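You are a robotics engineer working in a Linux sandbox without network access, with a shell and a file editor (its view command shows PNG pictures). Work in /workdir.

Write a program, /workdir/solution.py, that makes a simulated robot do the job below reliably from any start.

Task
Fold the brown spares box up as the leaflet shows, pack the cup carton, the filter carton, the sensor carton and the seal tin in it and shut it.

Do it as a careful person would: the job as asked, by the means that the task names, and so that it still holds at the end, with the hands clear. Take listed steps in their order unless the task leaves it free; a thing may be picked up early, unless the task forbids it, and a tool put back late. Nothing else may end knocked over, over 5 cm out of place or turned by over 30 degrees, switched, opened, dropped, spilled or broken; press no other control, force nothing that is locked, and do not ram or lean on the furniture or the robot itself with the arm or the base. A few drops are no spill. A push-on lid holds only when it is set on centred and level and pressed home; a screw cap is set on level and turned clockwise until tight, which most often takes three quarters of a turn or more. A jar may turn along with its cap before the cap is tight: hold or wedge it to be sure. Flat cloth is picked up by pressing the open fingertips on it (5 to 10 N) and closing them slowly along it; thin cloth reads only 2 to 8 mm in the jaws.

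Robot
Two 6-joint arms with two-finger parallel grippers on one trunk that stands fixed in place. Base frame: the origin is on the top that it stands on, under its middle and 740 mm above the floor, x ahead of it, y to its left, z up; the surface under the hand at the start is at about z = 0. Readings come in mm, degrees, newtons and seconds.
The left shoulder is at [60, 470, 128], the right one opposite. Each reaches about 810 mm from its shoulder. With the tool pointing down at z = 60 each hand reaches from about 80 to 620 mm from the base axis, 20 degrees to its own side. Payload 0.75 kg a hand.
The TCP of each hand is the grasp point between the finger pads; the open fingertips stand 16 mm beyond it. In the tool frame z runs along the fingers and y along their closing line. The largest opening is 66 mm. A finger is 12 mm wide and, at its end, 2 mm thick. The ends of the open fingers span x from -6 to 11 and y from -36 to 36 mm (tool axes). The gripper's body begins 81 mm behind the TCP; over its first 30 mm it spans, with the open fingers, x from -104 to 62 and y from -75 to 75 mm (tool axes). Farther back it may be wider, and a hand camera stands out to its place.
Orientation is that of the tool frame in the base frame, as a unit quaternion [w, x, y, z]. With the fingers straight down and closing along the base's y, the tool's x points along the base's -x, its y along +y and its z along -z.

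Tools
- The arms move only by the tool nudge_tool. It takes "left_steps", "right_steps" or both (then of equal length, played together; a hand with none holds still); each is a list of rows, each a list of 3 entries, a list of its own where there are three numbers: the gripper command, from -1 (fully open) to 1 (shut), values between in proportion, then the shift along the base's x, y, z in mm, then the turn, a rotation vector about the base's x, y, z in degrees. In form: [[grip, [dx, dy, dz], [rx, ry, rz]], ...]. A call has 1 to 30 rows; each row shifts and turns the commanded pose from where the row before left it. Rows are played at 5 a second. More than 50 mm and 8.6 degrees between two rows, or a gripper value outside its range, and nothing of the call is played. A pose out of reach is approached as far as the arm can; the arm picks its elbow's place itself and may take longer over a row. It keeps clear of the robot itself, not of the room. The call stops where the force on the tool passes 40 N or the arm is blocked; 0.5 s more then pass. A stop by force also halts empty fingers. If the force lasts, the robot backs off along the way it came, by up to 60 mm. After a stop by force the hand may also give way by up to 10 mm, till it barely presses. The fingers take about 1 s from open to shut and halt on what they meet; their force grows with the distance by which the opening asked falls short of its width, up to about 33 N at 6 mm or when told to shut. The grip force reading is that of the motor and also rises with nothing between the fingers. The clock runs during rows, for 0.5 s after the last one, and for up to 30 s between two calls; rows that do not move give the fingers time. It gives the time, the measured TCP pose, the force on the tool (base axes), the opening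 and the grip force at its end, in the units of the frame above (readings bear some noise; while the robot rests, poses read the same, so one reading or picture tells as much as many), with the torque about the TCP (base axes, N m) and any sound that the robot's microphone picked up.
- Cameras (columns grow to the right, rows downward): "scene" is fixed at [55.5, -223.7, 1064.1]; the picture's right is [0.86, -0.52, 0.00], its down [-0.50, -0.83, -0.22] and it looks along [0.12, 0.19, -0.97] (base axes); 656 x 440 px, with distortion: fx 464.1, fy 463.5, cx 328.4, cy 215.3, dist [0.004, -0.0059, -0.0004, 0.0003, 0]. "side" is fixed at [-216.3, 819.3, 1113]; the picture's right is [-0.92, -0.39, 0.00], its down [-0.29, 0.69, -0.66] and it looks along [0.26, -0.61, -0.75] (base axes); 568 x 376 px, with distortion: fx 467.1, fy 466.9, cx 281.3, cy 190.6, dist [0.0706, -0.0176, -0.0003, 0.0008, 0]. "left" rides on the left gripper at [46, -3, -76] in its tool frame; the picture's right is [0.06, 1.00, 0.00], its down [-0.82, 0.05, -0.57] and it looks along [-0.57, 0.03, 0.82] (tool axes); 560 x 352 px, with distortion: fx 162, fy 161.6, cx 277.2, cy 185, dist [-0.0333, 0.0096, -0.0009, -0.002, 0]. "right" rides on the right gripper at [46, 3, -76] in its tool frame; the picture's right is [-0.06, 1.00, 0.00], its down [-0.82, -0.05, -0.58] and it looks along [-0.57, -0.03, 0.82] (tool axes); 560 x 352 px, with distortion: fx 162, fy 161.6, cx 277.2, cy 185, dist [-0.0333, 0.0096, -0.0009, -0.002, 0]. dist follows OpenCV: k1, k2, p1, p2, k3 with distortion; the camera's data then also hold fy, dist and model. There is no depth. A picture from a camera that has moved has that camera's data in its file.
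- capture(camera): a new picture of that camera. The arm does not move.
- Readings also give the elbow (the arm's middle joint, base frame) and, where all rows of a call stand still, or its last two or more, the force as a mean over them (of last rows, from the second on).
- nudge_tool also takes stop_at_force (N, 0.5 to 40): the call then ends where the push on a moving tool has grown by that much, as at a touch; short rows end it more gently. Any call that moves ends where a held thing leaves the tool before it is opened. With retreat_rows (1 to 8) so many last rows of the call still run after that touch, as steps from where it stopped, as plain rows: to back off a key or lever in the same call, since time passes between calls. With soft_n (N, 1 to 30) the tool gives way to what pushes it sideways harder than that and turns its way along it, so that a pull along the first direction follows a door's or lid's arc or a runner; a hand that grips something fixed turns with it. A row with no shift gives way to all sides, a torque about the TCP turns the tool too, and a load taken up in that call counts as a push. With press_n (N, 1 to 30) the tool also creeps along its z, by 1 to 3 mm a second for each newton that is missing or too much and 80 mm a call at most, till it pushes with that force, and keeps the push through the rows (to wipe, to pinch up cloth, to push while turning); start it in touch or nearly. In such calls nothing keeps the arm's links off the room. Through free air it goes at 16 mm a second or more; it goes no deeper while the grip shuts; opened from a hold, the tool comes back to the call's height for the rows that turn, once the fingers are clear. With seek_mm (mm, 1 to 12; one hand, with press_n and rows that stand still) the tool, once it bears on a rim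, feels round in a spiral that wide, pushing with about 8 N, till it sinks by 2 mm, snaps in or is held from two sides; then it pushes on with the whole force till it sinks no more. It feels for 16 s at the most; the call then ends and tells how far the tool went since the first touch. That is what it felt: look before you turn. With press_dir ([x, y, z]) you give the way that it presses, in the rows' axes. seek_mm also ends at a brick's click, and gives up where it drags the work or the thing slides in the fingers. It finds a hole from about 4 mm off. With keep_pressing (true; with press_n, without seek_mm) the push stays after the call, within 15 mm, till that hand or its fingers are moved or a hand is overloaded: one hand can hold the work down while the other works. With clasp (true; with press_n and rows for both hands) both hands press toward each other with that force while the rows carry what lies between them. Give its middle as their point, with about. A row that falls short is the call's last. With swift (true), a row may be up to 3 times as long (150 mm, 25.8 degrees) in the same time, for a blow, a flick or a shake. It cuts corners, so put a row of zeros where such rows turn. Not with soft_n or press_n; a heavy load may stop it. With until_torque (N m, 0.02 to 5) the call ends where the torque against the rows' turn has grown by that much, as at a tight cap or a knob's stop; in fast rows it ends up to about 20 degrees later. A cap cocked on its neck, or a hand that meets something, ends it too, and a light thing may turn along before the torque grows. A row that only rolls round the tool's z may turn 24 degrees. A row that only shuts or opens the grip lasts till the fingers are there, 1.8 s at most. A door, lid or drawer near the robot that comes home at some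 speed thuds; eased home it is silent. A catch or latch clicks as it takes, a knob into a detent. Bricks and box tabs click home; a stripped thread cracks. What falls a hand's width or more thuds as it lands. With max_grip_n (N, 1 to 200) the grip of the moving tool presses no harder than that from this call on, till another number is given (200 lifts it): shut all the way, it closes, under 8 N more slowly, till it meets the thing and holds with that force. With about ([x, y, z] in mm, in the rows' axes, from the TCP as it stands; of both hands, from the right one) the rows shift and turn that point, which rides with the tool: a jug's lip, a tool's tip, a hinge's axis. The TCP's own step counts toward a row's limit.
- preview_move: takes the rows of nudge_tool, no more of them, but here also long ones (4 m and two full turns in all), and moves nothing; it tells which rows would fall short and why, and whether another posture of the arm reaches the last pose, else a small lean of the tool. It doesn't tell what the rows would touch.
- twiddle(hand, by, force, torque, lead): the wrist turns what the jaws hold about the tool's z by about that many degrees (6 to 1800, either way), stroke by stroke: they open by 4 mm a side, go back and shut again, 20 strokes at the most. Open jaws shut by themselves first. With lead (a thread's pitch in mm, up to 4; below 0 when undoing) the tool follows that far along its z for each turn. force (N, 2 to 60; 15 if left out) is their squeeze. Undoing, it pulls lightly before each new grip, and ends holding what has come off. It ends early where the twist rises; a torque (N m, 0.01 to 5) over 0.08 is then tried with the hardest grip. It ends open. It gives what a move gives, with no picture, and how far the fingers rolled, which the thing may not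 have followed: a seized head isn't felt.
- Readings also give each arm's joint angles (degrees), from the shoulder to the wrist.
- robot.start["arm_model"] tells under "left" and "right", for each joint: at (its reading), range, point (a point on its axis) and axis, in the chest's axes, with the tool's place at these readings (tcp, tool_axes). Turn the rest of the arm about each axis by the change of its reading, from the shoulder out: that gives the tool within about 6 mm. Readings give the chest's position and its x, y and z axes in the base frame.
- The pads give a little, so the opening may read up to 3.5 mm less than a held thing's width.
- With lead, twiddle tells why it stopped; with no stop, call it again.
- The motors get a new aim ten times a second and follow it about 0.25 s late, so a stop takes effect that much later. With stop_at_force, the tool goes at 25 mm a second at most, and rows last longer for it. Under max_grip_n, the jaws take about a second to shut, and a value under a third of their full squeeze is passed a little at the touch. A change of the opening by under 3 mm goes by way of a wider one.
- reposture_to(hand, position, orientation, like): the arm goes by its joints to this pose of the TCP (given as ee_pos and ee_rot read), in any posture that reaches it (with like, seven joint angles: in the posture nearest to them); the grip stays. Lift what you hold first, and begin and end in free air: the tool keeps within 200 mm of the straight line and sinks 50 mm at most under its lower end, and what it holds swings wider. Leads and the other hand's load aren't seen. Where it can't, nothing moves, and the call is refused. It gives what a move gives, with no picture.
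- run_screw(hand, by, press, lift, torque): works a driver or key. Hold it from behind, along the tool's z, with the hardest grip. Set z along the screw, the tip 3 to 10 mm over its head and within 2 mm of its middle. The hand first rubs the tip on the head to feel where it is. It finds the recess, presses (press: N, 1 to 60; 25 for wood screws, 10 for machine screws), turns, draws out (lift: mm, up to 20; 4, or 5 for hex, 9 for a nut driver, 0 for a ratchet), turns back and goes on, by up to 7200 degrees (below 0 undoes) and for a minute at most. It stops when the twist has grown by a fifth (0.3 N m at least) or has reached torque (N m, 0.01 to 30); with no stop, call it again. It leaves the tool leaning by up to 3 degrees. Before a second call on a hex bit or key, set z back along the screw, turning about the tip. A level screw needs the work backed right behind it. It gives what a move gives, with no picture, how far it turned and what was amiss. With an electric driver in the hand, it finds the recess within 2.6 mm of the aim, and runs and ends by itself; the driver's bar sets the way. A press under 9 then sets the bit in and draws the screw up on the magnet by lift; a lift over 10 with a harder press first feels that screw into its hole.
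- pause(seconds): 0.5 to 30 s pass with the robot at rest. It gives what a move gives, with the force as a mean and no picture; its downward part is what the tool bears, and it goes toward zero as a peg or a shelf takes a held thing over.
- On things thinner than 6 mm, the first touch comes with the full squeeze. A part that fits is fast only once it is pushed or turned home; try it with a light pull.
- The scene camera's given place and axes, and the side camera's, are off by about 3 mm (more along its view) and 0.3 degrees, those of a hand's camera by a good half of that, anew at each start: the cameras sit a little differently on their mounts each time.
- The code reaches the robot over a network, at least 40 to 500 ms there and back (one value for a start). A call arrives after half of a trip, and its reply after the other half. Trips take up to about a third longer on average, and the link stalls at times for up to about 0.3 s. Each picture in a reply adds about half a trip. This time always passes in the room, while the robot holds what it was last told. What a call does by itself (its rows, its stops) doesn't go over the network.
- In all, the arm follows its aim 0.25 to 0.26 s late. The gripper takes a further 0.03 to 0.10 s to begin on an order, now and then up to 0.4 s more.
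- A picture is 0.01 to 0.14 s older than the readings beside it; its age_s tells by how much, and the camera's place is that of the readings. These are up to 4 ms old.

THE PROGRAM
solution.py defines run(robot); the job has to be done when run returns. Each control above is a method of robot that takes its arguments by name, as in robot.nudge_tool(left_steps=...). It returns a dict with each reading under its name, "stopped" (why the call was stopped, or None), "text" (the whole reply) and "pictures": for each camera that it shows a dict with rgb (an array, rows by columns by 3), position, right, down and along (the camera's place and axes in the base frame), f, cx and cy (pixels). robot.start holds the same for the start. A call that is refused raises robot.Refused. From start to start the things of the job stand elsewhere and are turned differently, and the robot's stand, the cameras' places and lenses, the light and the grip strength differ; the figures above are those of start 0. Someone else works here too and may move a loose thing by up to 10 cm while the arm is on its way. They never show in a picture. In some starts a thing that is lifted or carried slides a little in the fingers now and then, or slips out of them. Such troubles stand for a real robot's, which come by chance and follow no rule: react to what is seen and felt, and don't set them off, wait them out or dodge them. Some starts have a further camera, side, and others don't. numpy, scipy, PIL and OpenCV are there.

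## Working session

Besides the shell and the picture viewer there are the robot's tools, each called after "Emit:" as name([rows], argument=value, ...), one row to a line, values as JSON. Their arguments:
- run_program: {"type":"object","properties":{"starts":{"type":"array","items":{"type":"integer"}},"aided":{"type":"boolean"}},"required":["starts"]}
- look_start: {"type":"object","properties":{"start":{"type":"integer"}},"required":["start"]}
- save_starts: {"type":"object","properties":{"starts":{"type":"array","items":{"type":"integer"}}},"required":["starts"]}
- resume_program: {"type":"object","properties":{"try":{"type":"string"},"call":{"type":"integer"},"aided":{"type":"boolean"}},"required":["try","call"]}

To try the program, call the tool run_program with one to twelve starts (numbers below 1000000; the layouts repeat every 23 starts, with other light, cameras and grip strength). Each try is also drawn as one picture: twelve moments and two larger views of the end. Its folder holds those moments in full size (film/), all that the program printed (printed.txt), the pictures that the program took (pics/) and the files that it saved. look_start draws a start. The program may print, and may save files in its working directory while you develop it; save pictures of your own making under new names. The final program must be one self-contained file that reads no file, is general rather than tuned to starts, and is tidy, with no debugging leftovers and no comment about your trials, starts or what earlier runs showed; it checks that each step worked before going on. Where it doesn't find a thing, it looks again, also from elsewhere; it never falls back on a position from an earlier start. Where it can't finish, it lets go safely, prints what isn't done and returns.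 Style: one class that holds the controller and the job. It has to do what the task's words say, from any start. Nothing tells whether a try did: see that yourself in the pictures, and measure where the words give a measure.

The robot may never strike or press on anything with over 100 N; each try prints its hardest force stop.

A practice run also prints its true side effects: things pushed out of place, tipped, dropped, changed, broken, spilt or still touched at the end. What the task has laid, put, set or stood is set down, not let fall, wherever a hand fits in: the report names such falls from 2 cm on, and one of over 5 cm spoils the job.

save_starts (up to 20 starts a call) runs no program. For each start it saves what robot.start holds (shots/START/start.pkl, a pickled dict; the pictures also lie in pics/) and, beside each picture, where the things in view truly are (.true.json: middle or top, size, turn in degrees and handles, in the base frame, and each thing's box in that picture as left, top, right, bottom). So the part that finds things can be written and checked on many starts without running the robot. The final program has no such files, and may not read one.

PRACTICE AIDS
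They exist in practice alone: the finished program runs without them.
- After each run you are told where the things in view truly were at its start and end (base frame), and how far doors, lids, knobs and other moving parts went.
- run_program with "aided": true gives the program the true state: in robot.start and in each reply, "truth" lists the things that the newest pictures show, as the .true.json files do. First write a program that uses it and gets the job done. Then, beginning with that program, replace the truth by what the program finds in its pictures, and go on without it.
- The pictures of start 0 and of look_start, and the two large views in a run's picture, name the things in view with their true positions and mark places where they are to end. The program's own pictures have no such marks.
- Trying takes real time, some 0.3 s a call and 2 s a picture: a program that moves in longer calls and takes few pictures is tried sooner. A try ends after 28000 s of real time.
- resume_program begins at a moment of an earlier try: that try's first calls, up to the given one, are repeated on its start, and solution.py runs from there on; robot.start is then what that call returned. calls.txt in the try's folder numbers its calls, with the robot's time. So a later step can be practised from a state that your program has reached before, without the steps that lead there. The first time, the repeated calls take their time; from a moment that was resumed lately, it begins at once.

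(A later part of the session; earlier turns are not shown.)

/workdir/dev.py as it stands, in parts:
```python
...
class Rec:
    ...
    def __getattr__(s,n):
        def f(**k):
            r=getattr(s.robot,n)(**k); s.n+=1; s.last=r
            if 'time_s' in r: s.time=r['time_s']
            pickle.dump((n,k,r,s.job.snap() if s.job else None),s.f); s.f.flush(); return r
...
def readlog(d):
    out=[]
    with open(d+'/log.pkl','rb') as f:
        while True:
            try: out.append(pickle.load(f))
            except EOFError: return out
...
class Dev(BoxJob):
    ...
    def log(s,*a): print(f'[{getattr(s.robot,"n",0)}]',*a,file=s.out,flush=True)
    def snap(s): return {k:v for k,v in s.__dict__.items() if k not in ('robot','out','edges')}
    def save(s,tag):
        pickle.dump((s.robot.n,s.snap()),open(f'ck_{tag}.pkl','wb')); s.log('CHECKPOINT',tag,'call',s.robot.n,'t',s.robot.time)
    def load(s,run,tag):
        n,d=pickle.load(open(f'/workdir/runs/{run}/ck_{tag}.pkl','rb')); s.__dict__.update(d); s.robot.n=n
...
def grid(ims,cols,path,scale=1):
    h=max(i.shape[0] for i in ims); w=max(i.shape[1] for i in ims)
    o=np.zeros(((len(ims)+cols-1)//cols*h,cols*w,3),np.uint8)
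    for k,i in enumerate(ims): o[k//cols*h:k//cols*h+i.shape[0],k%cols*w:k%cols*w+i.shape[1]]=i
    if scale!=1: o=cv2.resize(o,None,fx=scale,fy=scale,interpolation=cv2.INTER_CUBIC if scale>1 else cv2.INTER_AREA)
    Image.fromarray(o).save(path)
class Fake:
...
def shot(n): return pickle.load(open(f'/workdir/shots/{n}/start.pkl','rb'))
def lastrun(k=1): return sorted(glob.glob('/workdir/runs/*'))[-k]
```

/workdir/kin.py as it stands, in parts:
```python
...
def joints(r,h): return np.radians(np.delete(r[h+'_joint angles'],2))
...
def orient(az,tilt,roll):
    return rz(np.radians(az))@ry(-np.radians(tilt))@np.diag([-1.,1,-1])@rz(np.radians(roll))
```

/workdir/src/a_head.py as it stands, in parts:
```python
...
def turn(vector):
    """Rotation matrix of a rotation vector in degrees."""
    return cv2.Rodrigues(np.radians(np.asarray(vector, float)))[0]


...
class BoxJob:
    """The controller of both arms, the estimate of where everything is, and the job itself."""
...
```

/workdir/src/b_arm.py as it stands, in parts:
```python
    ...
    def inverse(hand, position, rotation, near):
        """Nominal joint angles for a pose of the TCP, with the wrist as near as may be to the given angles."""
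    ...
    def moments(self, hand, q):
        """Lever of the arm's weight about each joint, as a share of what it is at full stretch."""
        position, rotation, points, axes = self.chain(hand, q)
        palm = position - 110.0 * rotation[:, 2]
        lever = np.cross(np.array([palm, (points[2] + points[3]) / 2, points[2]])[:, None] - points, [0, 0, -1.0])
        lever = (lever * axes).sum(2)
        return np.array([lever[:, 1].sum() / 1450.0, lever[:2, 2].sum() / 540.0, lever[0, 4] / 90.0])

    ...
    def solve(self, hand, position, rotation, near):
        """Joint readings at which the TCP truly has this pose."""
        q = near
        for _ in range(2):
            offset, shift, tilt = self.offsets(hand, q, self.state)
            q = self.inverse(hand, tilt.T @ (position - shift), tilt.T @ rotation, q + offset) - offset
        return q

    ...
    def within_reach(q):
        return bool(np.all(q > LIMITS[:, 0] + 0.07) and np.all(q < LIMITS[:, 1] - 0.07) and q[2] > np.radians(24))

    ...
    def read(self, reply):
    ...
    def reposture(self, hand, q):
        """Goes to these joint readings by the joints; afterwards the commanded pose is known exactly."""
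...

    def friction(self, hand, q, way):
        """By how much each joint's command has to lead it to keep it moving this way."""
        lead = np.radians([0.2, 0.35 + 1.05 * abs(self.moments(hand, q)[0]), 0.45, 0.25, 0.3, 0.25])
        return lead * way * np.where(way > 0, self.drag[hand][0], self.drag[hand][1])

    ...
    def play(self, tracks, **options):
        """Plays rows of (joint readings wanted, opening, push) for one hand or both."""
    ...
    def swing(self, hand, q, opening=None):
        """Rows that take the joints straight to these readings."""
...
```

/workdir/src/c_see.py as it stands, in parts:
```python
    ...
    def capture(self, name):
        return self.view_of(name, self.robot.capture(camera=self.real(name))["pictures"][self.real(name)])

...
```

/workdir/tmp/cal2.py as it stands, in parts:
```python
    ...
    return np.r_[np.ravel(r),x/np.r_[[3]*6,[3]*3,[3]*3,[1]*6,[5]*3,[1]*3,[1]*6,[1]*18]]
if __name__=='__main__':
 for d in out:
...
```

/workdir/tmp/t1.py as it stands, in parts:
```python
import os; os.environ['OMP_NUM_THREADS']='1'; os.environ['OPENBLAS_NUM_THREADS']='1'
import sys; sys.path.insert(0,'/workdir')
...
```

Emit:
run_program(starts=[10], aided=true)

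```text
start 10: the program crashed; ended at 30 s after 24 calls; force stops 1, the hardest at 45 N; side effects: none; picture: runs/008_start10/film.png
truly, at the start (base frame, mm): brown spares box middle [216.0, 93.0, 2.0], turned 1.0 degrees; cup carton middle [227.0, -287.0, 15.0], turned 140.0 degrees; brown spares box inside top [215.0, 95.0, 3.0], turned 1.0 degrees; filter carton middle [164.0, -227.0, 14.0], turned 131.0 degrees; sensor carton middle [286.0, -226.0, 14.0], turned 133.0 degrees; seal tin middle [224.0, -164.0, 14.0], turned 136.0 degrees; leaflet middle [492.0, 107.0, 133.0], turned -85.0 degrees; brown spares box right front ear middle [338.0, -2.0, 2.0], turned to -0.0 degrees (shut 90.0, open 0.0); brown spares box right side middle [336.0, 96.0, 2.0], turned to 0.0 degrees (shut 90.0, open 0.0); brown spares box front wall middle [218.0, -3.0, 2.0], turned to -0.0 degrees (shut 90.0, open 0.0); brown spares box wall top middle [218.0, -30.0, 2.0], turned to -0.0 degrees (shut 90.0, open 0.0); brown spares box inner wall middle [219.0, -57.0, 2.0], turned to 0.0 degrees (shut 90.0, open 0.0); brown spares box right back ear middle [334.0, 191.0, 2.0], turned to 0.0 degrees (shut 90.0, open 0.0); brown spares box back wall middle [213.0, 189.0, 2.0], turned to -0.0 degrees (shut 90.0, open 0.0); brown spares box left front ear middle [97.0, -7.0, 2.0], turned to -0.0 degrees (shut 90.0, open 0.0); brown spares box right lid wing middle [322.0, 285.0, 2.0], turned to 0.0 degrees (shut 90.0, open 0.0)
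truly, at the end (base frame, mm): brown spares box middle [218.0, 100.0, 2.0], turned 1.0 degrees; cup carton middle [227.0, -287.0, 15.0], turned 140.0 degrees; brown spares box inside top [218.0, 102.0, 3.0], turned 1.0 degrees; filter carton middle [164.0, -227.0, 14.0], turned 131.0 degrees; sensor carton middle [286.0, -226.0, 14.0], turned 133.0 degrees; seal tin middle [224.0, -164.0, 14.0], turned 136.0 degrees; brown spares box left side middle [97.0, 97.0, 2.0], turned to 0.1 degrees (shut 90.0, open 0.0); brown spares box front wall middle [220.0, 4.0, 2.0], turned to 0.1 degrees (shut 90.0, open 0.0); brown spares box wall top middle [221.0, -23.0, 2.0], turned to -0.0 degrees (shut 90.0, open 0.0); brown spares box inner wall middle [221.0, -50.0, 2.0], turned to -0.0 degrees (shut 90.0, open 0.0); brown spares box left back ear middle [95.0, 192.0, 2.0], turned to 0.0 degrees (shut 90.0, open 0.0); brown spares box left front ear middle [99.0, -1.0, 2.0], turned to 0.1 degrees (shut 90.0, open 0.0); brown spares box right front ear middle [340.0, 5.0, 2.0], turned to 0.0 degrees (shut 90.0, open 0.0); brown spares box right side middle [338.0, 103.0, 2.0], turned to 0.0 degrees (shut 90.0, open 0.0); brown spares box back wall middle [215.0, 196.0, 2.0], turned to -0.0 degrees (shut 90.0, open 0.0); brown spares box left lid wing middle [103.0, 286.0, 2.0], turned to 0.0 degrees (shut 90.0, open 0.0)
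truly, parts that move: brown spares box right front ear turns from 90 (shut) to 0 (open) degrees: -0 at the start, -0 to -0 on the way, 0 at the end; brown spares box right side turns from 90 (shut) to 0 (open) degrees: 0 at the start, 0 to 0 on the way, 0 at the end; brown spares box front wall turns from 90 (shut) to 0 (open) degrees: -0 at the start, -0 to 0.1 on the way, 0.1 at the end; brown spares box wall top turns from 90 (shut) to 0 (open) degrees: -0 at the start, -0 to -0 on the way, -0 at the end; brown spares box inner wall turns from 90 (shut) to 0 (open) degrees: 0 at the start, 0 to 0 on the way, -0 at the end; brown spares box right back ear turns from 90 (shut) to 0 (open) degrees: 0 at the start, 0 to 0 on the way, 0 at the end; brown spares box back wall turns from 90 (shut) to 0 (open) degrees: -0 at the start, -0 to -0 on the way, -0 at the end; brown spares box left front ear turns from 90 (shut) to 0 (open) degrees: -0 at the start, -0 to 0.1 on the way, 0.1 at the end
Traceback (most recent call last):
  File "solution.py", line 30, in run
    go('left',at([-144.7,0,0],[f,0,-1]),step=3); rep('left',f'in{f}',-1)
    ~~^^^^^^^^^^^^^^^^^^^^^^^^^^^^^^^^^^^^^^^^^
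  File "solution.py", line 9, in go
    j.play({h:j.track(h,stops,step)})
    ~~~~~~^^^^^^^^^^^^^^^^^^^^^^^^^^^
  File "/workdir/tmp/all.py", line 248, in play
Trouble: a move was cut short
```

```bash
cd /workdir; cat $(ls -d runs/* | tail -1)/out.txt | cut -c1-260
```

```text
[1] rp left tip [-99.7 149.9 146.9] F [ 2.7 -7.8  5. ] Tq [0.25, 0.08, 0.04] lag [-0.1  -0.92  0.15  0.18 -0.24 -0.57] err [0. 0. 0. 0. 0. 0.] | T {'box': [216.0, 93.0, 1.0, 0, 2.0]}
[2] rp right tip [ 22.  -61.2 147.9] F [1.1 2.7 6.3] Tq [-0.33, 0.09, 0.15] lag [ 0.27 -0.32  0.3   0.17 -0.6  -0.37] err [0. 0. 0. 0. 0. 0.] | T {'box': [216.0, 93.0, 1.0, 0, 2.0]}
[3] above right tip [ 17.6 -53.5   9.7] F [1.9 0.6 9.1] Tq [-0.29, 0.22, 0.2] lag [ 0.17  0.21  0.08  0.2  -0.37 -0.22] err [-0.03 -0.84 -0.37 -0.05 -0.07  0.03] | T {'box': [216.0, 94.0, 1.0, 0, 2.0]}
[4] touch right tip [ 20.7 -47.9   9.3] F [ 0.8 -3.6 19.2] Tq [-0.33, 0.27, 0.19] lag [ 0.03  1.62  0.7   0.99 -0.31 -1.4 ] err [-0.12  0.56  0.25  0.74 -0.01 -1.15] | T {'box': [218.0, 100.0, 1.0, 0, 2.0]}
[5] push2 right tip [ 21.3 -47.6   9.4] F [ 2.2 -2.  21.5] Tq [-0.32, 0.3, 0.16] lag [ 0.21  1.81  0.73 -0.71  0.06  0.47] err [ 0.07  0.52  0.1  -0.85  0.15  0.72] | T {'box': [218.0, 100.0, 1.0, 0, 2.0]}
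[6] push4 right tip [ 21.3 -47.6   9.2] F [ 2.9  0.  21.3] Tq [-0.17, 0.45, 0.14] lag [ 0.21  2.01  0.97 -0.62  0.16  0.1 ] err [ 0.07  0.49  0.17 -0.65  0.06  0.35] | T {'box': [218.0, 100.0, 1.0, 0, 2.0]}
[7] push6 right tip [ 21.2 -47.7   9.4] F [ 1.   1.8 22.6] Tq [0.17, -0.13, -0.12] lag [ 0.22  2.29  1.03 -1.06  0.47  0.69] err [ 0.08  0.53  0.06 -0.99  0.16  0.94] | T {'box': [218.0, 100.0, 1.0, 0, 2.0]}
[8] push8 right tip [ 21.3 -47.7   9.3] F [ 5.6  5.4 22.8] Tq [0.09, 0.28, -0.02] lag [ 0.25  2.51  1.18 -1.45  0.67  0.87] err [ 0.11  0.52  0.04 -1.26  0.16  1.12] | T {'box': [218.0, 100.0, 1.0, 0, 2.0]}
[9] lat2 right tip [ 21.3 -47.8   9.3] F [-0.4 -2.1 24.3] Tq [-0.04, 0.37, 0.03] lag [-0.14  2.5   1.09 -1.61  0.17  0.9 ] err [ 0.11  0.53  0.01 -1.28  0.17  1.15] | T {'box': [218.0, 100.0, 1.0, 0, 2.0]}
[10] lat4 right tip [ 21.3 -47.8   9.3] F [-5.7 -3.6 26.3] Tq [-0.04, 0.34, 0.04] lag [-0.56  2.5   0.96 -1.71 -0.23  0.63] err [ 0.08  0.55 -0.03 -1.26  0.28  0.88] | T {'box': [218.0, 100.0, 1.0, 0, 2.0]}
[11] lat0 right tip [ 21.3 -47.7   9.2] F [ 4.4  4.9 22. ] Tq [0.15, 0.12, -0.04] lag [ 0.18  2.53  1.19 -1.    0.75  0.27] err [ 0.04  0.53  0.05 -0.81  0.24  0.52] | T {'box': [218.0, 100.0, 1.0, 0, 2.0]}
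[12] lat-2 right tip [ 21.3 -47.7   9.3] F [ 6.1  6.  23.1] Tq [0.08, -0.04, 0.0] lag [ 0.58  2.56  1.27 -0.84  1.24  0.24] err [ 0.04  0.55  0.05 -0.79  0.23  0.49] | T {'box': [218.0, 100.0, 1.0, 0, 2.0]}
[13] lat-4 right tip [ 21.2 -47.8   9.3] F [ 9.6  9.1 21.3] Tq [0.24, -0.19, -0.08] lag [ 1.03  2.57  1.3  -1.2   1.7   0.89] err [ 0.1   0.54  0.   -1.28  0.18  1.14] | T {'box': [218.0, 100.0, 1.0, 0, 2.0]}
[14] lat0 right tip [ 21.  -47.9   9.3] F [ 5.5  6.6 23.5] Tq [-0.07, 0.24, 0.21] lag [ 0.24  2.55  1.11 -1.49  0.7   0.9 ] err [ 0.09  0.56 -0.03 -1.3   0.19  1.15] | T {'box': [218.0, 100.0, 1.0, 0, 2.0]}
[14] CHECKPOINT held call 14 t 19.0
[15] above left tip [-153.7    5.5   17.6] F [ 0.7 10.6  0.7] Tq [0.29, 0.05, 0.08] lag [ 0.01  0.08 -0.93 -0.05 -0.59 -0.11] err [-0.19 -0.7  -0.48  0.2  -0.29 -0.36] | T {'box': [218.0, 100.0, 1.0, 0, 2.0]}
[19] down left tip [-151.8    4.8    2.3] F [-3.2 13.2 35.6] Tq [0.72, 1.38, -0.56] lag [-0.33  1.68 -0.02 -0.88 -1.09  1.58] err [-0.13  0.88 -0.47 -0.63 -0.79  1.33] | T {'box': [218.0, 100.0, 1.0, 0, 2.0]}
[20] press left tip [-151.7    4.7    2.3] F [-3.  14.7 32.9] Tq [0.32, 1.29, -0.56] lag [-0.36  1.85  0.08 -0.6  -0.82  1.35] err [-0.16  0.89 -0.51 -0.4  -0.7   1.1 ] | T {'box': [218.0, 100.0, 1.0, 0, 2.0]}
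[22] in0 left tip [-152.1    4.6    2.3] F [-10.5  25.6  26.1] Tq [0.03, 1.04, -0.53] lag [-1.21  1.78 -0.36 -0.44 -1.02  0.08] err [-1.01  0.9  -0.52 -0.71 -0.81  0.33] | T {'box': [218.0, 100.0, 1.0, 0, 2.0]}
[23] in2 left tip [-152.1    4.5    2.4] F [-12.3  19.8  26.4] Tq [0.31, 0.9, -0.51] lag [-1.42  1.79 -0.4  -0.95 -0.84  0.5 ] err [-0.94  0.92 -0.54 -0.95 -0.7   0.75] | T {'box': [218.0, 100.0, 1.0, 0, 2.0]}
[24] STOP time_s: 30.1
left_ee_pos: [103.1, 110.4, 19.8]
left_ee_rot: [0.146, 0.68, 0.716, -0.068]
left_contact_force: [0.0, -1.1, 1.1]
left_torque: [0.02, 0.15, 0.02]
left_grip_width: 66.3
left_grasp_force: 0.0
left_joint angles: [86.3, 5.6, 0.0, 129.3, -11.9, 27.9, 8.9]
left_elbow: [67.8, 385.7, 420.5]
right_ee_pos: [229.4, 37.9, 14.9]
right_ee_rot: [-0.225, 0.694, -0.651, -0.209]
right_contact_force: [-2.7, -3.5, 1.3]
right_torque: [0.25, -0.16, -0.19]
right_grip_width: 0.0
right_grasp_force: 15.9
right_joint angles: [66.6, 27.8, 0.0, 101.1, 38.1, 21.9, -59.1]
right_elbow: [138.7, -292.4, 365.4]
left joints allow a turn about the tool's z of: [180.0, -160.0]
chest position: [0.1, -0.0, 127.9]
chest axes: [[1.0, 0.0, 0.0], [0.0, 1.0, 0.0], [0.0, 0.0, 1.0]]
stops so far: 1, the hardest at 45 N
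stopped in row 1 (left hand): the force on the tool passed its limit at 45 N (the readings are from after the stop); the commanded pose is now the measured one
```

```bash
cd /workdir; cat > solution.py <<'EOF'
import os; os.environ['OMP_NUM_THREADS']='1'; os.environ['OPENBLAS_NUM_THREADS']='1'
import sys; sys.path.insert(0,'/workdir')
from dev import *
from kin import orient
Z=np.zeros(3)
def run(robot):
    j=Dev(robot); j.state,j.cover=pickle.load(open('/workdir/tmp/cal10.pkl','rb'))
    j.friction=lambda h,q,w: np.zeros(6)
    n0=np.array([0,0,1,0,1,0.]); rng=np.random.default_rng(1)
    j.reposture('left',j.solve('left',np.array([250,300,200.]),orient(-45,0,0),n0))
    j.reposture('right',j.solve('right',np.array([250,-300,200.]),orient(45,0,0),n0))
    j.phase='friction'
    for k in range(14):
        T={}
        far=HANDS[k%2]
        for h in HANDS:
            s=SIGN[h]
            while True:
                p=np.array([rng.uniform(180,280),-s*(rng.uniform(-110,50) if h==far else rng.uniform(230,330)),rng.uniform(70,160)])
                q=j.solve(h,p,orient(s*rng.uniform(50,80),rng.uniform(15,50) if h==far else rng.uniform(-10,20),rng.uniform(-60,60)),n0)
                if j.within_reach(q) and q[2]>.7 and q[4]>.4: break
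            T[h]=q
        near=HANDS[1-k%2]
        j.play({near:j.swing(near,T[near])}); j.play({far:j.swing(far,T[far])})
        for m in range(3):
            tr={}
            for h in HANDS:
                d=np.radians(rng.choice([-1,1],6)*rng.uniform(1.5,3.5,6)); d[2]=-np.sign(d[1])*abs(d[2]) if m<2 else d[2]*.5
                n=[1,3,6][(k+m)%3]; q0=j.goal[h]; q1=T[h]+d*.7
                n=max(n,len(j.swing(h,q1)))
                tr[h]=[(q0+(q1-q0)*(i+1)/n,66,Z) for i in range(n)]
            j.play(tr)
            if k%4==0 and m==0: j.robot.pause(seconds=1)
    j.phase='carve'
    j.play({'right':j.swing('right',j.solve('right',np.array([250,-300,200.]),orient(45,0,0),n0))})
    j.play({'left':j.swing('left',j.solve('left',np.array([310,130,90.]),orient(-55,0,-160),n0))})
    j.play({'right':j.swing('right',j.solve('right',np.array([225,-25,120.]),orient(62,62,0),n0))})
    j.capture('left')
    for roll in range(-160,161,29):
        j.play({'left':j.swing('left',j.solve('left',np.array([310,130,90.]),orient(-55,0,roll),j.goal['left']))})
        j.capture('right')
    for o in (0,20,40,66):
        j.play({h:[(j.goal[h],o,Z)]*6 for h in HANDS}); j.capture('right'); j.capture('left')
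EOF
```

```text
(no output)
```

Emit:
run_program(starts=[10], aided=true)

```text
start 10: the program crashed; ended at 3 s after 1 calls; force stops 0; side effects: none; picture: runs/009_start10/film.png
truly, at the start (base frame, mm): brown spares box middle [216.0, 93.0, 2.0], turned 1.0 degrees; cup carton middle [227.0, -287.0, 15.0], turned 140.0 degrees; brown spares box inside top [215.0, 95.0, 3.0], turned 1.0 degrees; filter carton middle [164.0, -227.0, 14.0], turned 131.0 degrees; sensor carton middle [286.0, -226.0, 14.0], turned 133.0 degrees; seal tin middle [224.0, -164.0, 14.0], turned 136.0 degrees; leaflet middle [492.0, 107.0, 133.0], turned -85.0 degrees; brown spares box right front ear middle [338.0, -2.0, 2.0], turned to -0.0 degrees (shut 90.0, open 0.0); brown spares box right side middle [336.0, 96.0, 2.0], turned to 0.0 degrees (shut 90.0, open 0.0); brown spares box front wall middle [218.0, -3.0, 2.0], turned to -0.0 degrees (shut 90.0, open 0.0); brown spares box wall top middle [218.0, -30.0, 2.0], turned to -0.0 degrees (shut 90.0, open 0.0); brown spares box inner wall middle [219.0, -57.0, 2.0], turned to 0.0 degrees (shut 90.0, open 0.0); brown spares box right back ear middle [334.0, 191.0, 2.0], turned to 0.0 degrees (shut 90.0, open 0.0); brown spares box back wall middle [213.0, 189.0, 2.0], turned to -0.0 degrees (shut 90.0, open 0.0); brown spares box left front ear middle [97.0, -7.0, 2.0], turned to -0.0 degrees (shut 90.0, open 0.0); brown spares box right lid wing middle [322.0, 285.0, 2.0], turned to 0.0 degrees (shut 90.0, open 0.0)
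truly, at the end (base frame, mm): brown spares box middle [216.0, 93.0, 2.0], turned 1.0 degrees; cup carton middle [227.0, -287.0, 15.0], turned 140.0 degrees; brown spares box inside top [215.0, 95.0, 3.0], turned 1.0 degrees; filter carton middle [164.0, -227.0, 14.0], turned 131.0 degrees; sensor carton middle [286.0, -226.0, 14.0], turned 133.0 degrees; seal tin middle [224.0, -164.0, 14.0], turned 136.0 degrees; brown spares box lid middle [212.0, 279.0, 2.0], turned to 0.0 degrees (shut 90.0, open 0.0); brown spares box lid flap middle [210.0, 365.0, 2.0], turned to 0.0 degrees (shut 90.0, open 0.0); brown spares box right lid wing middle [322.0, 285.0, 2.0], turned to 0.0 degrees (shut 90.0, open 0.0); brown spares box back wall middle [213.0, 189.0, 2.0], turned to -0.0 degrees (shut 90.0, open 0.0); brown spares box right back ear middle [334.0, 191.0, 2.0], turned to 0.0 degrees (shut 90.0, open 0.0); brown spares box left lid wing middle [101.0, 280.0, 2.0], turned to 0.0 degrees (shut 90.0, open 0.0); brown spares box left back ear middle [93.0, 186.0, 2.0], turned to 0.0 degrees (shut 90.0, open 0.0); brown spares box right side middle [336.0, 96.0, 2.0], turned to 0.0 degrees (shut 90.0, open 0.0); brown spares box left side middle [95.0, 91.0, 2.0], turned to 0.0 degrees (shut 90.0, open 0.0); leaflet middle [492.0, 107.0, 133.0], turned -85.0 degrees
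truly, parts that move: brown spares box right front ear turns from 90 (shut) to 0 (open) degrees: -0 at the start, -0 to -0 on the way, -0 at the end; brown spares box right side turns from 90 (shut) to 0 (open) degrees: 0 at the start, 0 to 0 on the way, 0 at the end; brown spares box front wall turns from 90 (shut) to 0 (open) degrees: -0 at the start, -0 to -0 on the way, -0 at the end; brown spares box wall top turns from 90 (shut) to 0 (open) degrees: -0 at the start, -0 to -0 on the way, -0 at the end; brown spares box inner wall turns from 90 (shut) to 0 (open) degrees: 0 at the start, 0 to 0 on the way, 0 at the end; brown spares box right back ear turns from 90 (shut) to 0 (open) degrees: 0 at the start, 0 to 0 on the way, 0 at the end; brown spares box back wall turns from 90 (shut) to 0 (open) degrees: -0 at the start, -0 to -0 on the way, -0 at the end; brown spares box left front ear turns from 90 (shut) to 0 (open) degrees: -0 at the start, -0 to -0 on the way, -0 at the end
Traceback (most recent call last):
  File "solution.py", line 10, in run
    j.reposture('left',j.solve('left',np.array([250,300,200.]),orient(-45,0,0),n0))
    ~~~~~~~~~~~^^^^^^^^^^^^^^^^^^^^^^^^^^^^^^^^^^^^^^^^^^^^^^^^^^^^^^^^^^^^^^^^^^^^
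  File "/workdir/tmp/all.py", line 203, in reposture
  File "/workdir/dev.py", line 18, in f
    pickle.dump((n,k,r,s.job.snap() if s.job else None),s.f); s.f.flush(); return r
    ~~~~~~~~~~~^^^^^^^^^^^^^^^^^^^^^^^^^^^^^^^^^^^^^^^^^^^^^
AttributeError: Can't get local object 'run.<locals>.<lambda>'
```

```bash
cd /workdir; cat > tmp/an3.py <<'EOF'
import sys; sys.path.insert(0,'/workdir')
from dev import *
np.set_printoptions(precision=2)
L=readlog(lastrun()); j=Dev(Fake(L[0][2]),False); D={h:[] for h in HANDS}; ims=[]
for n,k,r,s in L[1:]:
    if n=='capture':
        ims.append(r['pictures'][k['camera']]['rgb']); continue
    old=dict(j.joints); j.read(r)
    if n=='pause': print('pause',[np.degrees(j.joints[h]-old[h]) for h in HANDS])
    if n=='nudge_tool' and s['phase']=='friction':
        for h in HANDS:
            if h+'_steps' in k: D[h].append((np.degrees(j.joints[h]-old[h]),np.degrees(s['order'][h]-j.joints[h]),j.moments(h,j.joints[h]),len(k[h+'_steps']),j.joints[h],j.force[h]))
pickle.dump(D,open('tmp/fr.pkl','wb'))
for h in HANDS:
    dq=np.array([d[0] for d in D[h]]); lag=np.array([d[1] for d in D[h]]); m=np.array([d[2] for d in D[h]]); n=np.array([d[3] for d in D[h]])
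    print(h,'moments range',m.min(0),m.max(0))
    for i in range(6):
        for sg in (1,-1):
            ok=sg*dq[:,i]>.4; mm={1:m[:,0],2:m[:,1],4:m[:,2]}.get(i,m[:,0]*0)
            A=np.c_[np.ones(len(m)),mm,np.minimum(abs(dq[:,i])/n,3)][ok]; c=np.linalg.lstsq(A,lag[ok,i],rcond=None)[0]
            print(i,sg,ok.sum(),'mean %.2f sd %.2f'%(lag[ok,i].mean(),lag[ok,i].std()),'fit',c,'res %.2f'%np.std(A@c-lag[ok,i]))
grid([i[:260,100:460] for i in ims[1:13]],4,'tmp/a.png',1.3)
EOF
python3 tmp/an3.py
```

```text
Traceback (most recent call last):
  File "/workdir/tmp/an3.py", line 16, in <module>
    print(h,'moments range',m.min(0),m.max(0))
                            ~~~~~^^^
ValueError: zero-size array to reduction operation minimum which has no identity
```

View /workdir/tmp/a.png

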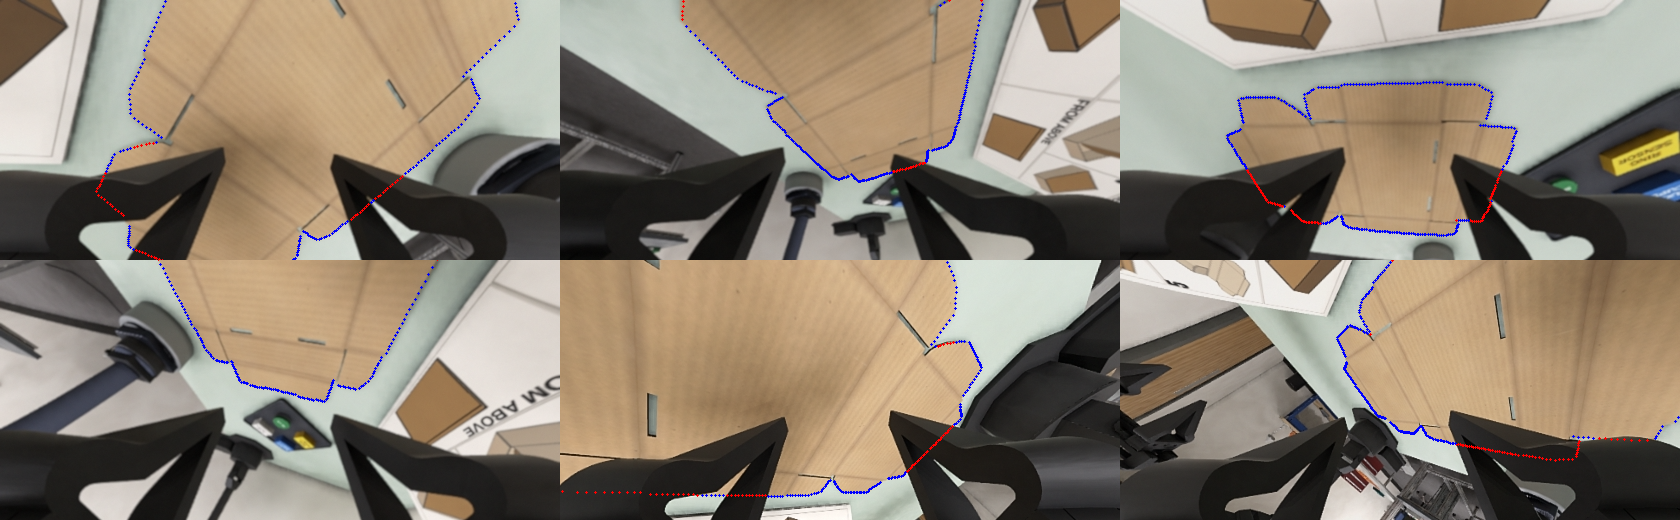

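```bash
cd /workdir; sed -i "s/if k not in ('robot','out','edges')}/if k not in ('robot','out','edges') and not callable(v)}/" dev.py; cat > mock.py <<'EOF'
"""kinematic dry run: python3 mock.py START | RUN CALL"""
import os; os.environ['OMP_NUM_THREADS']='1'; os.environ['OPENBLAS_NUM_THREADS']='1'
import sys,copy,runpy; sys.path.insert(0,'/workdir')
from dev import *
class Mock:
    class Refused(Exception): pass
    mock=True
    def __init__(s,start,pics):
        s.start=start; s.r=copy.copy(start); s.pics=pics; s.t=0; s.n=0; s.r['text']=''; s.r['stopped']=None
        s.p={h:np.array(start[h+'_ee_pos']) for h in HANDS}; s.R={h:Rotation.from_quat(np.roll(start[h+'_ee_rot'],-1)).as_matrix() for h in HANDS}
        s.q={h:np.radians(np.delete(start[h+'_joint angles'],2)) for h in HANDS}
    def out(s):
        for h in HANDS:
            s.q[h]=BoxJob.inverse(h,s.p[h],s.R[h],s.q[h])
            s.r[h+'_ee_pos']=s.p[h].tolist(); s.r[h+'_ee_rot']=np.roll(Rotation.from_matrix(s.R[h]).as_quat(),1).tolist(); s.r[h+'_joint angles']=np.insert(np.degrees(s.q[h]),2,0).tolist()
        s.n+=1; s.r['time_s']=round(s.t,1); s.r['pictures']={}; return copy.copy(s.r)
    def nudge_tool(s,**k):
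        for h in HANDS:
            rows=k.get(h+'_steps',[])
            assert len(rows)<=30
            for g,d,r in rows:
                assert np.linalg.norm(d)<=50 and np.linalg.norm(r)<=8.6 and abs(g)<=1,(g,d,r)
                s.p[h]=s.p[h]+d; s.R[h]=turn(r)@s.R[h]; s.q[h]=BoxJob.inverse(h,s.p[h],s.R[h],s.q[h]); s.r[h+'_grip_width']=33*(1-g)
        s.t+=.7+.2*max(len(k.get(h+'_steps',[])) for h in HANDS); return s.out()
    def reposture_to(s,hand,position,orientation,like):
        s.p[hand]=np.array(position); s.R[hand]=Rotation.from_quat(np.roll(orientation,-1)).as_matrix(); s.q[hand]=np.radians(np.delete(like,2)); s.t+=3; return s.out()
    def pause(s,seconds): s.t+=seconds; return s.out()
    def capture(s,camera):
        p=dict(s.pics[camera]); p['rgb']=p['rgb']*0
        if camera in HANDS:
            y=3*SIGN[camera]; R=s.R[camera]; p['position']=s.p[camera]+R@[46,y,-76]
            p['right']=R@[-.02*y,1,0]; p['down']=R@[-.82,-y/60,-.57]; p['along']=R@[-.57,-.01*y,.82]
        s.t+=.4; return {'pictures':{camera:p},'text':'','stopped':None,'truth':s.r.get('truth',[])}
if __name__=='__main__':
    if len(sys.argv)>2:
        st=pickle.load(open(f'/workdir/runs/{sys.argv[1]}/ck_{sys.argv[2]}.last','rb')); pics=shot(int(sys.argv[1].split('start')[1].split('_')[0])%23)['pictures']
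    else: st=shot(int(sys.argv[1])); pics=st['pictures']
    os.makedirs('/workdir/tmp/mock',exist_ok=True); os.chdir('/workdir/tmp/mock'); open('out.txt','w')
    m=Mock(st,pics); runpy.run_path('/workdir/solution.py')['run'](m); print('mock ok, calls',m.n,'time',round(m.t))
EOF
python3 - <<'EOF'
s=open('/workdir/dev.py').read()
s=s.replace("s.log('CHECKPOINT'","pickle.dump(s.robot.moved,open(f'ck_{tag}.last','wb')); s.log('CHECKPOINT'").replace("if 'time_s' in r: s.time=r['time_s']","if 'time_s' in r: s.time=r['time_s']; s.moved=r")
open('/workdir/dev.py','w').write(s)
EOF
python3 mock.py 10
```

```text
mock ok, calls 96 time 201
```

Emit:
run_program(starts=[10])

```text
start 10: the program ran to its end; ended at 213 s after 117 calls; force stops 0; side effects: none; picture: runs/010_start10/film.png
truly, at the start (base frame, mm): brown spares box middle [216.0, 93.0, 2.0], turned 1.0 degrees; cup carton middle [227.0, -287.0, 15.0], turned 140.0 degrees; brown spares box inside top [215.0, 95.0, 3.0], turned 1.0 degrees; filter carton middle [164.0, -227.0, 14.0], turned 131.0 degrees; sensor carton middle [286.0, -226.0, 14.0], turned 133.0 degrees; seal tin middle [224.0, -164.0, 14.0], turned 136.0 degrees; leaflet middle [492.0, 107.0, 133.0], turned -85.0 degrees; brown spares box right front ear middle [338.0, -2.0, 2.0], turned to -0.0 degrees (shut 90.0, open 0.0); brown spares box right side middle [336.0, 96.0, 2.0], turned to 0.0 degrees (shut 90.0, open 0.0); brown spares box front wall middle [218.0, -3.0, 2.0], turned to -0.0 degrees (shut 90.0, open 0.0); brown spares box wall top middle [218.0, -30.0, 2.0], turned to -0.0 degrees (shut 90.0, open 0.0); brown spares box inner wall middle [219.0, -57.0, 2.0], turned to 0.0 degrees (shut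 90.0, open 0.0); brown spares box right back ear middle [334.0, 191.0, 2.0], turned to 0.0 degrees (shut 90.0, open 0.0); brown spares box back wall middle [213.0, 189.0, 2.0], turned to -0.0 degrees (shut 90.0, open 0.0); brown spares box left front ear middle [97.0, -7.0, 2.0], turned to -0.0 degrees (shut 90.0, open 0.0); brown spares box right lid wing middle [322.0, 285.0, 2.0], turned to 0.0 degrees (shut 90.0, open 0.0)
truly, at the end (base frame, mm): brown spares box middle [216.0, 93.0, 2.0], turned 1.0 degrees; cup carton middle [227.0, -287.0, 15.0], turned 140.0 degrees; brown spares box inside top [215.0, 95.0, 3.0], turned 1.0 degrees; filter carton middle [164.0, -227.0, 14.0], turned 131.0 degrees; sensor carton middle [286.0, -226.0, 14.0], turned 133.0 degrees; seal tin middle [224.0, -164.0, 14.0], turned 136.0 degrees; brown spares box right side middle [336.0, 96.0, 2.0], turned to 0.0 degrees (shut 90.0, open 0.0); brown spares box right back ear middle [334.0, 191.0, 2.0], turned to 0.0 degrees (shut 90.0, open 0.0); brown spares box wall top middle [218.0, -30.0, 2.0], turned to -0.0 degrees (shut 90.0, open 0.0); brown spares box front wall middle [218.0, -3.0, 2.0], turned to -0.0 degrees (shut 90.0, open 0.0); brown spares box inner wall middle [219.0, -57.0, 2.0], turned to 0.0 degrees (shut 90.0, open 0.0); brown spares box back wall middle [213.0, 189.0, 2.0], turned to -0.0 degrees (shut 90.0, open 0.0); brown spares box right front ear middle [338.0, -2.0, 2.0], turned to -0.0 degrees (shut 90.0, open 0.0); brown spares box left front ear middle [97.0, -7.0, 2.0], turned to -0.0 degrees (shut 90.0, open 0.0); brown spares box right lid wing middle [322.0, 285.0, 2.0], turned to 0.0 degrees (shut 90.0, open 0.0); leaflet middle [492.0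, 107.0, 133.0], turned -85.0 degrees
truly, parts that move: brown spares box right front ear turns from 90 (shut) to 0 (open) degrees: -0 at the start, -0 to -0 on the way, -0 at the end; brown spares box right side turns from 90 (shut) to 0 (open) degrees: 0 at the start, 0 to 0 on the way, 0 at the end; brown spares box front wall turns from 90 (shut) to 0 (open) degrees: -0 at the start, -0 to -0 on the way, -0 at the end; brown spares box wall top turns from 90 (shut) to 0 (open) degrees: -0 at the start, -0 to -0 on the way, -0 at the end; brown spares box inner wall turns from 90 (shut) to 0 (open) degrees: 0 at the start, 0 to 0 on the way, 0 at the end; brown spares box right back ear turns from 90 (shut) to 0 (open) degrees: 0 at the start, 0 to 0 on the way, 0 at the end; brown spares box back wall turns from 90 (shut) to 0 (open) degrees: -0 at the start, -0 to -0 on the way, -0 at the end; brown spares box left front ear turns from 90 (shut) to 0 (open) degrees: -0 at the start, -0 to -0 on the way, -0 at the end
```

```bash
cd /workdir; python3 tmp/an3.py
```

```text
pause [array([ 0.01, -0.03,  0.08,  0.07, -0.05, -0.21]), array([-0.08, -0.11,  0.17, -0.06, -0.18,  0.07])]
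pause [array([ 0.02, -0.01, -0.12,  0.06,  0.03, -0.01]), array([ 0.06, -0.07,  0.1 , -0.01, -0.02, -0.03])]
pause [array([-0.09,  0.25, -0.33,  0.15,  0.31, -0.01]), array([ 0.02, -0.03, -0.07, -0.  , -0.02,  0.03])]
pause [array([ 0.03, -0.13,  0.6 ,  0.27, -0.21, -0.47]), array([-0.15, -0.16,  0.09,  0.13,  0.17, -0.03])]
left moments range [ 0.09  0.73 -0.16] [0.74 0.9  0.5 ]
0 1 24 mean 0.23 sd 0.14 fit [0.15 0.   0.06] res 0.13
0 -1 21 mean -0.19 sd 0.15 fit [-0.12  0.   -0.05] res 0.15
1 1 18 mean -0.13 sd 0.20 fit [-0.01 -0.16 -0.02] res 0.19
1 -1 17 mean -1.58 sd 0.44 fit [-0.66 -2.58 -0.13] res 0.19
2 1 22 mean 0.33 sd 0.29 fit [-1.65  2.39  0.06] res 0.27
2 -1 22 mean -0.82 sd 0.31 fit [ 0.21 -1.22 -0.02] res 0.30
3 1 24 mean 0.22 sd 0.26 fit [0.09 0.   0.19] res 0.25
3 -1 25 mean -0.17 sd 0.19 fit [-0.14  0.   -0.03] res 0.19
4 1 21 mean 0.16 sd 0.27 fit [ 0.17 -0.33  0.04] res 0.26
4 -1 23 mean -0.43 sd 0.28 fit [-0.36 -0.24 -0.  ] res 0.27
5 1 21 mean 0.23 sd 0.30 fit [0.07 0.   0.11] res 0.28
5 -1 25 mean -0.14 sd 0.38 fit [ 0.16  0.   -0.22] res 0.31
right moments range [ 0.14  0.67 -0.13] [0.74 0.89 0.55]
0 1 26 mean 0.21 sd 0.17 fit [ 0.24  0.   -0.02] res 0.17
0 -1 20 mean -0.15 sd 0.19 fit [-0.09  0.   -0.04] res 0.19
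1 1 18 mean 0.08 sd 0.19 fit [ 0.25 -0.39  0.04] res 0.18
1 -1 17 mean -1.53 sd 0.40 fit [-0.78 -2.36 -0.04] res 0.16
2 1 20 mean 0.06 sd 0.24 fit [ 1.23 -1.7   0.13] res 0.17
2 -1 22 mean -1.19 sd 0.39 fit [ 0.08 -1.42 -0.08] res 0.36
3 1 23 mean 0.23 sd 0.23 fit [0.09 0.   0.12] res 0.21
3 -1 25 mean -0.11 sd 0.34 fit [ 0.01  0.   -0.15] res 0.33
4 1 25 mean 0.31 sd 0.18 fit [ 0.32  0.03 -0.01] res 0.18
4 -1 24 mean -0.30 sd 0.29 fit [-0.28  0.44 -0.14] res 0.27
5 1 24 mean 0.21 sd 0.39 fit [0.13 0.   0.05] res 0.38
5 -1 27 mean -0.06 sd 0.36 fit [ 0.07  0.   -0.1 ] res 0.34
```

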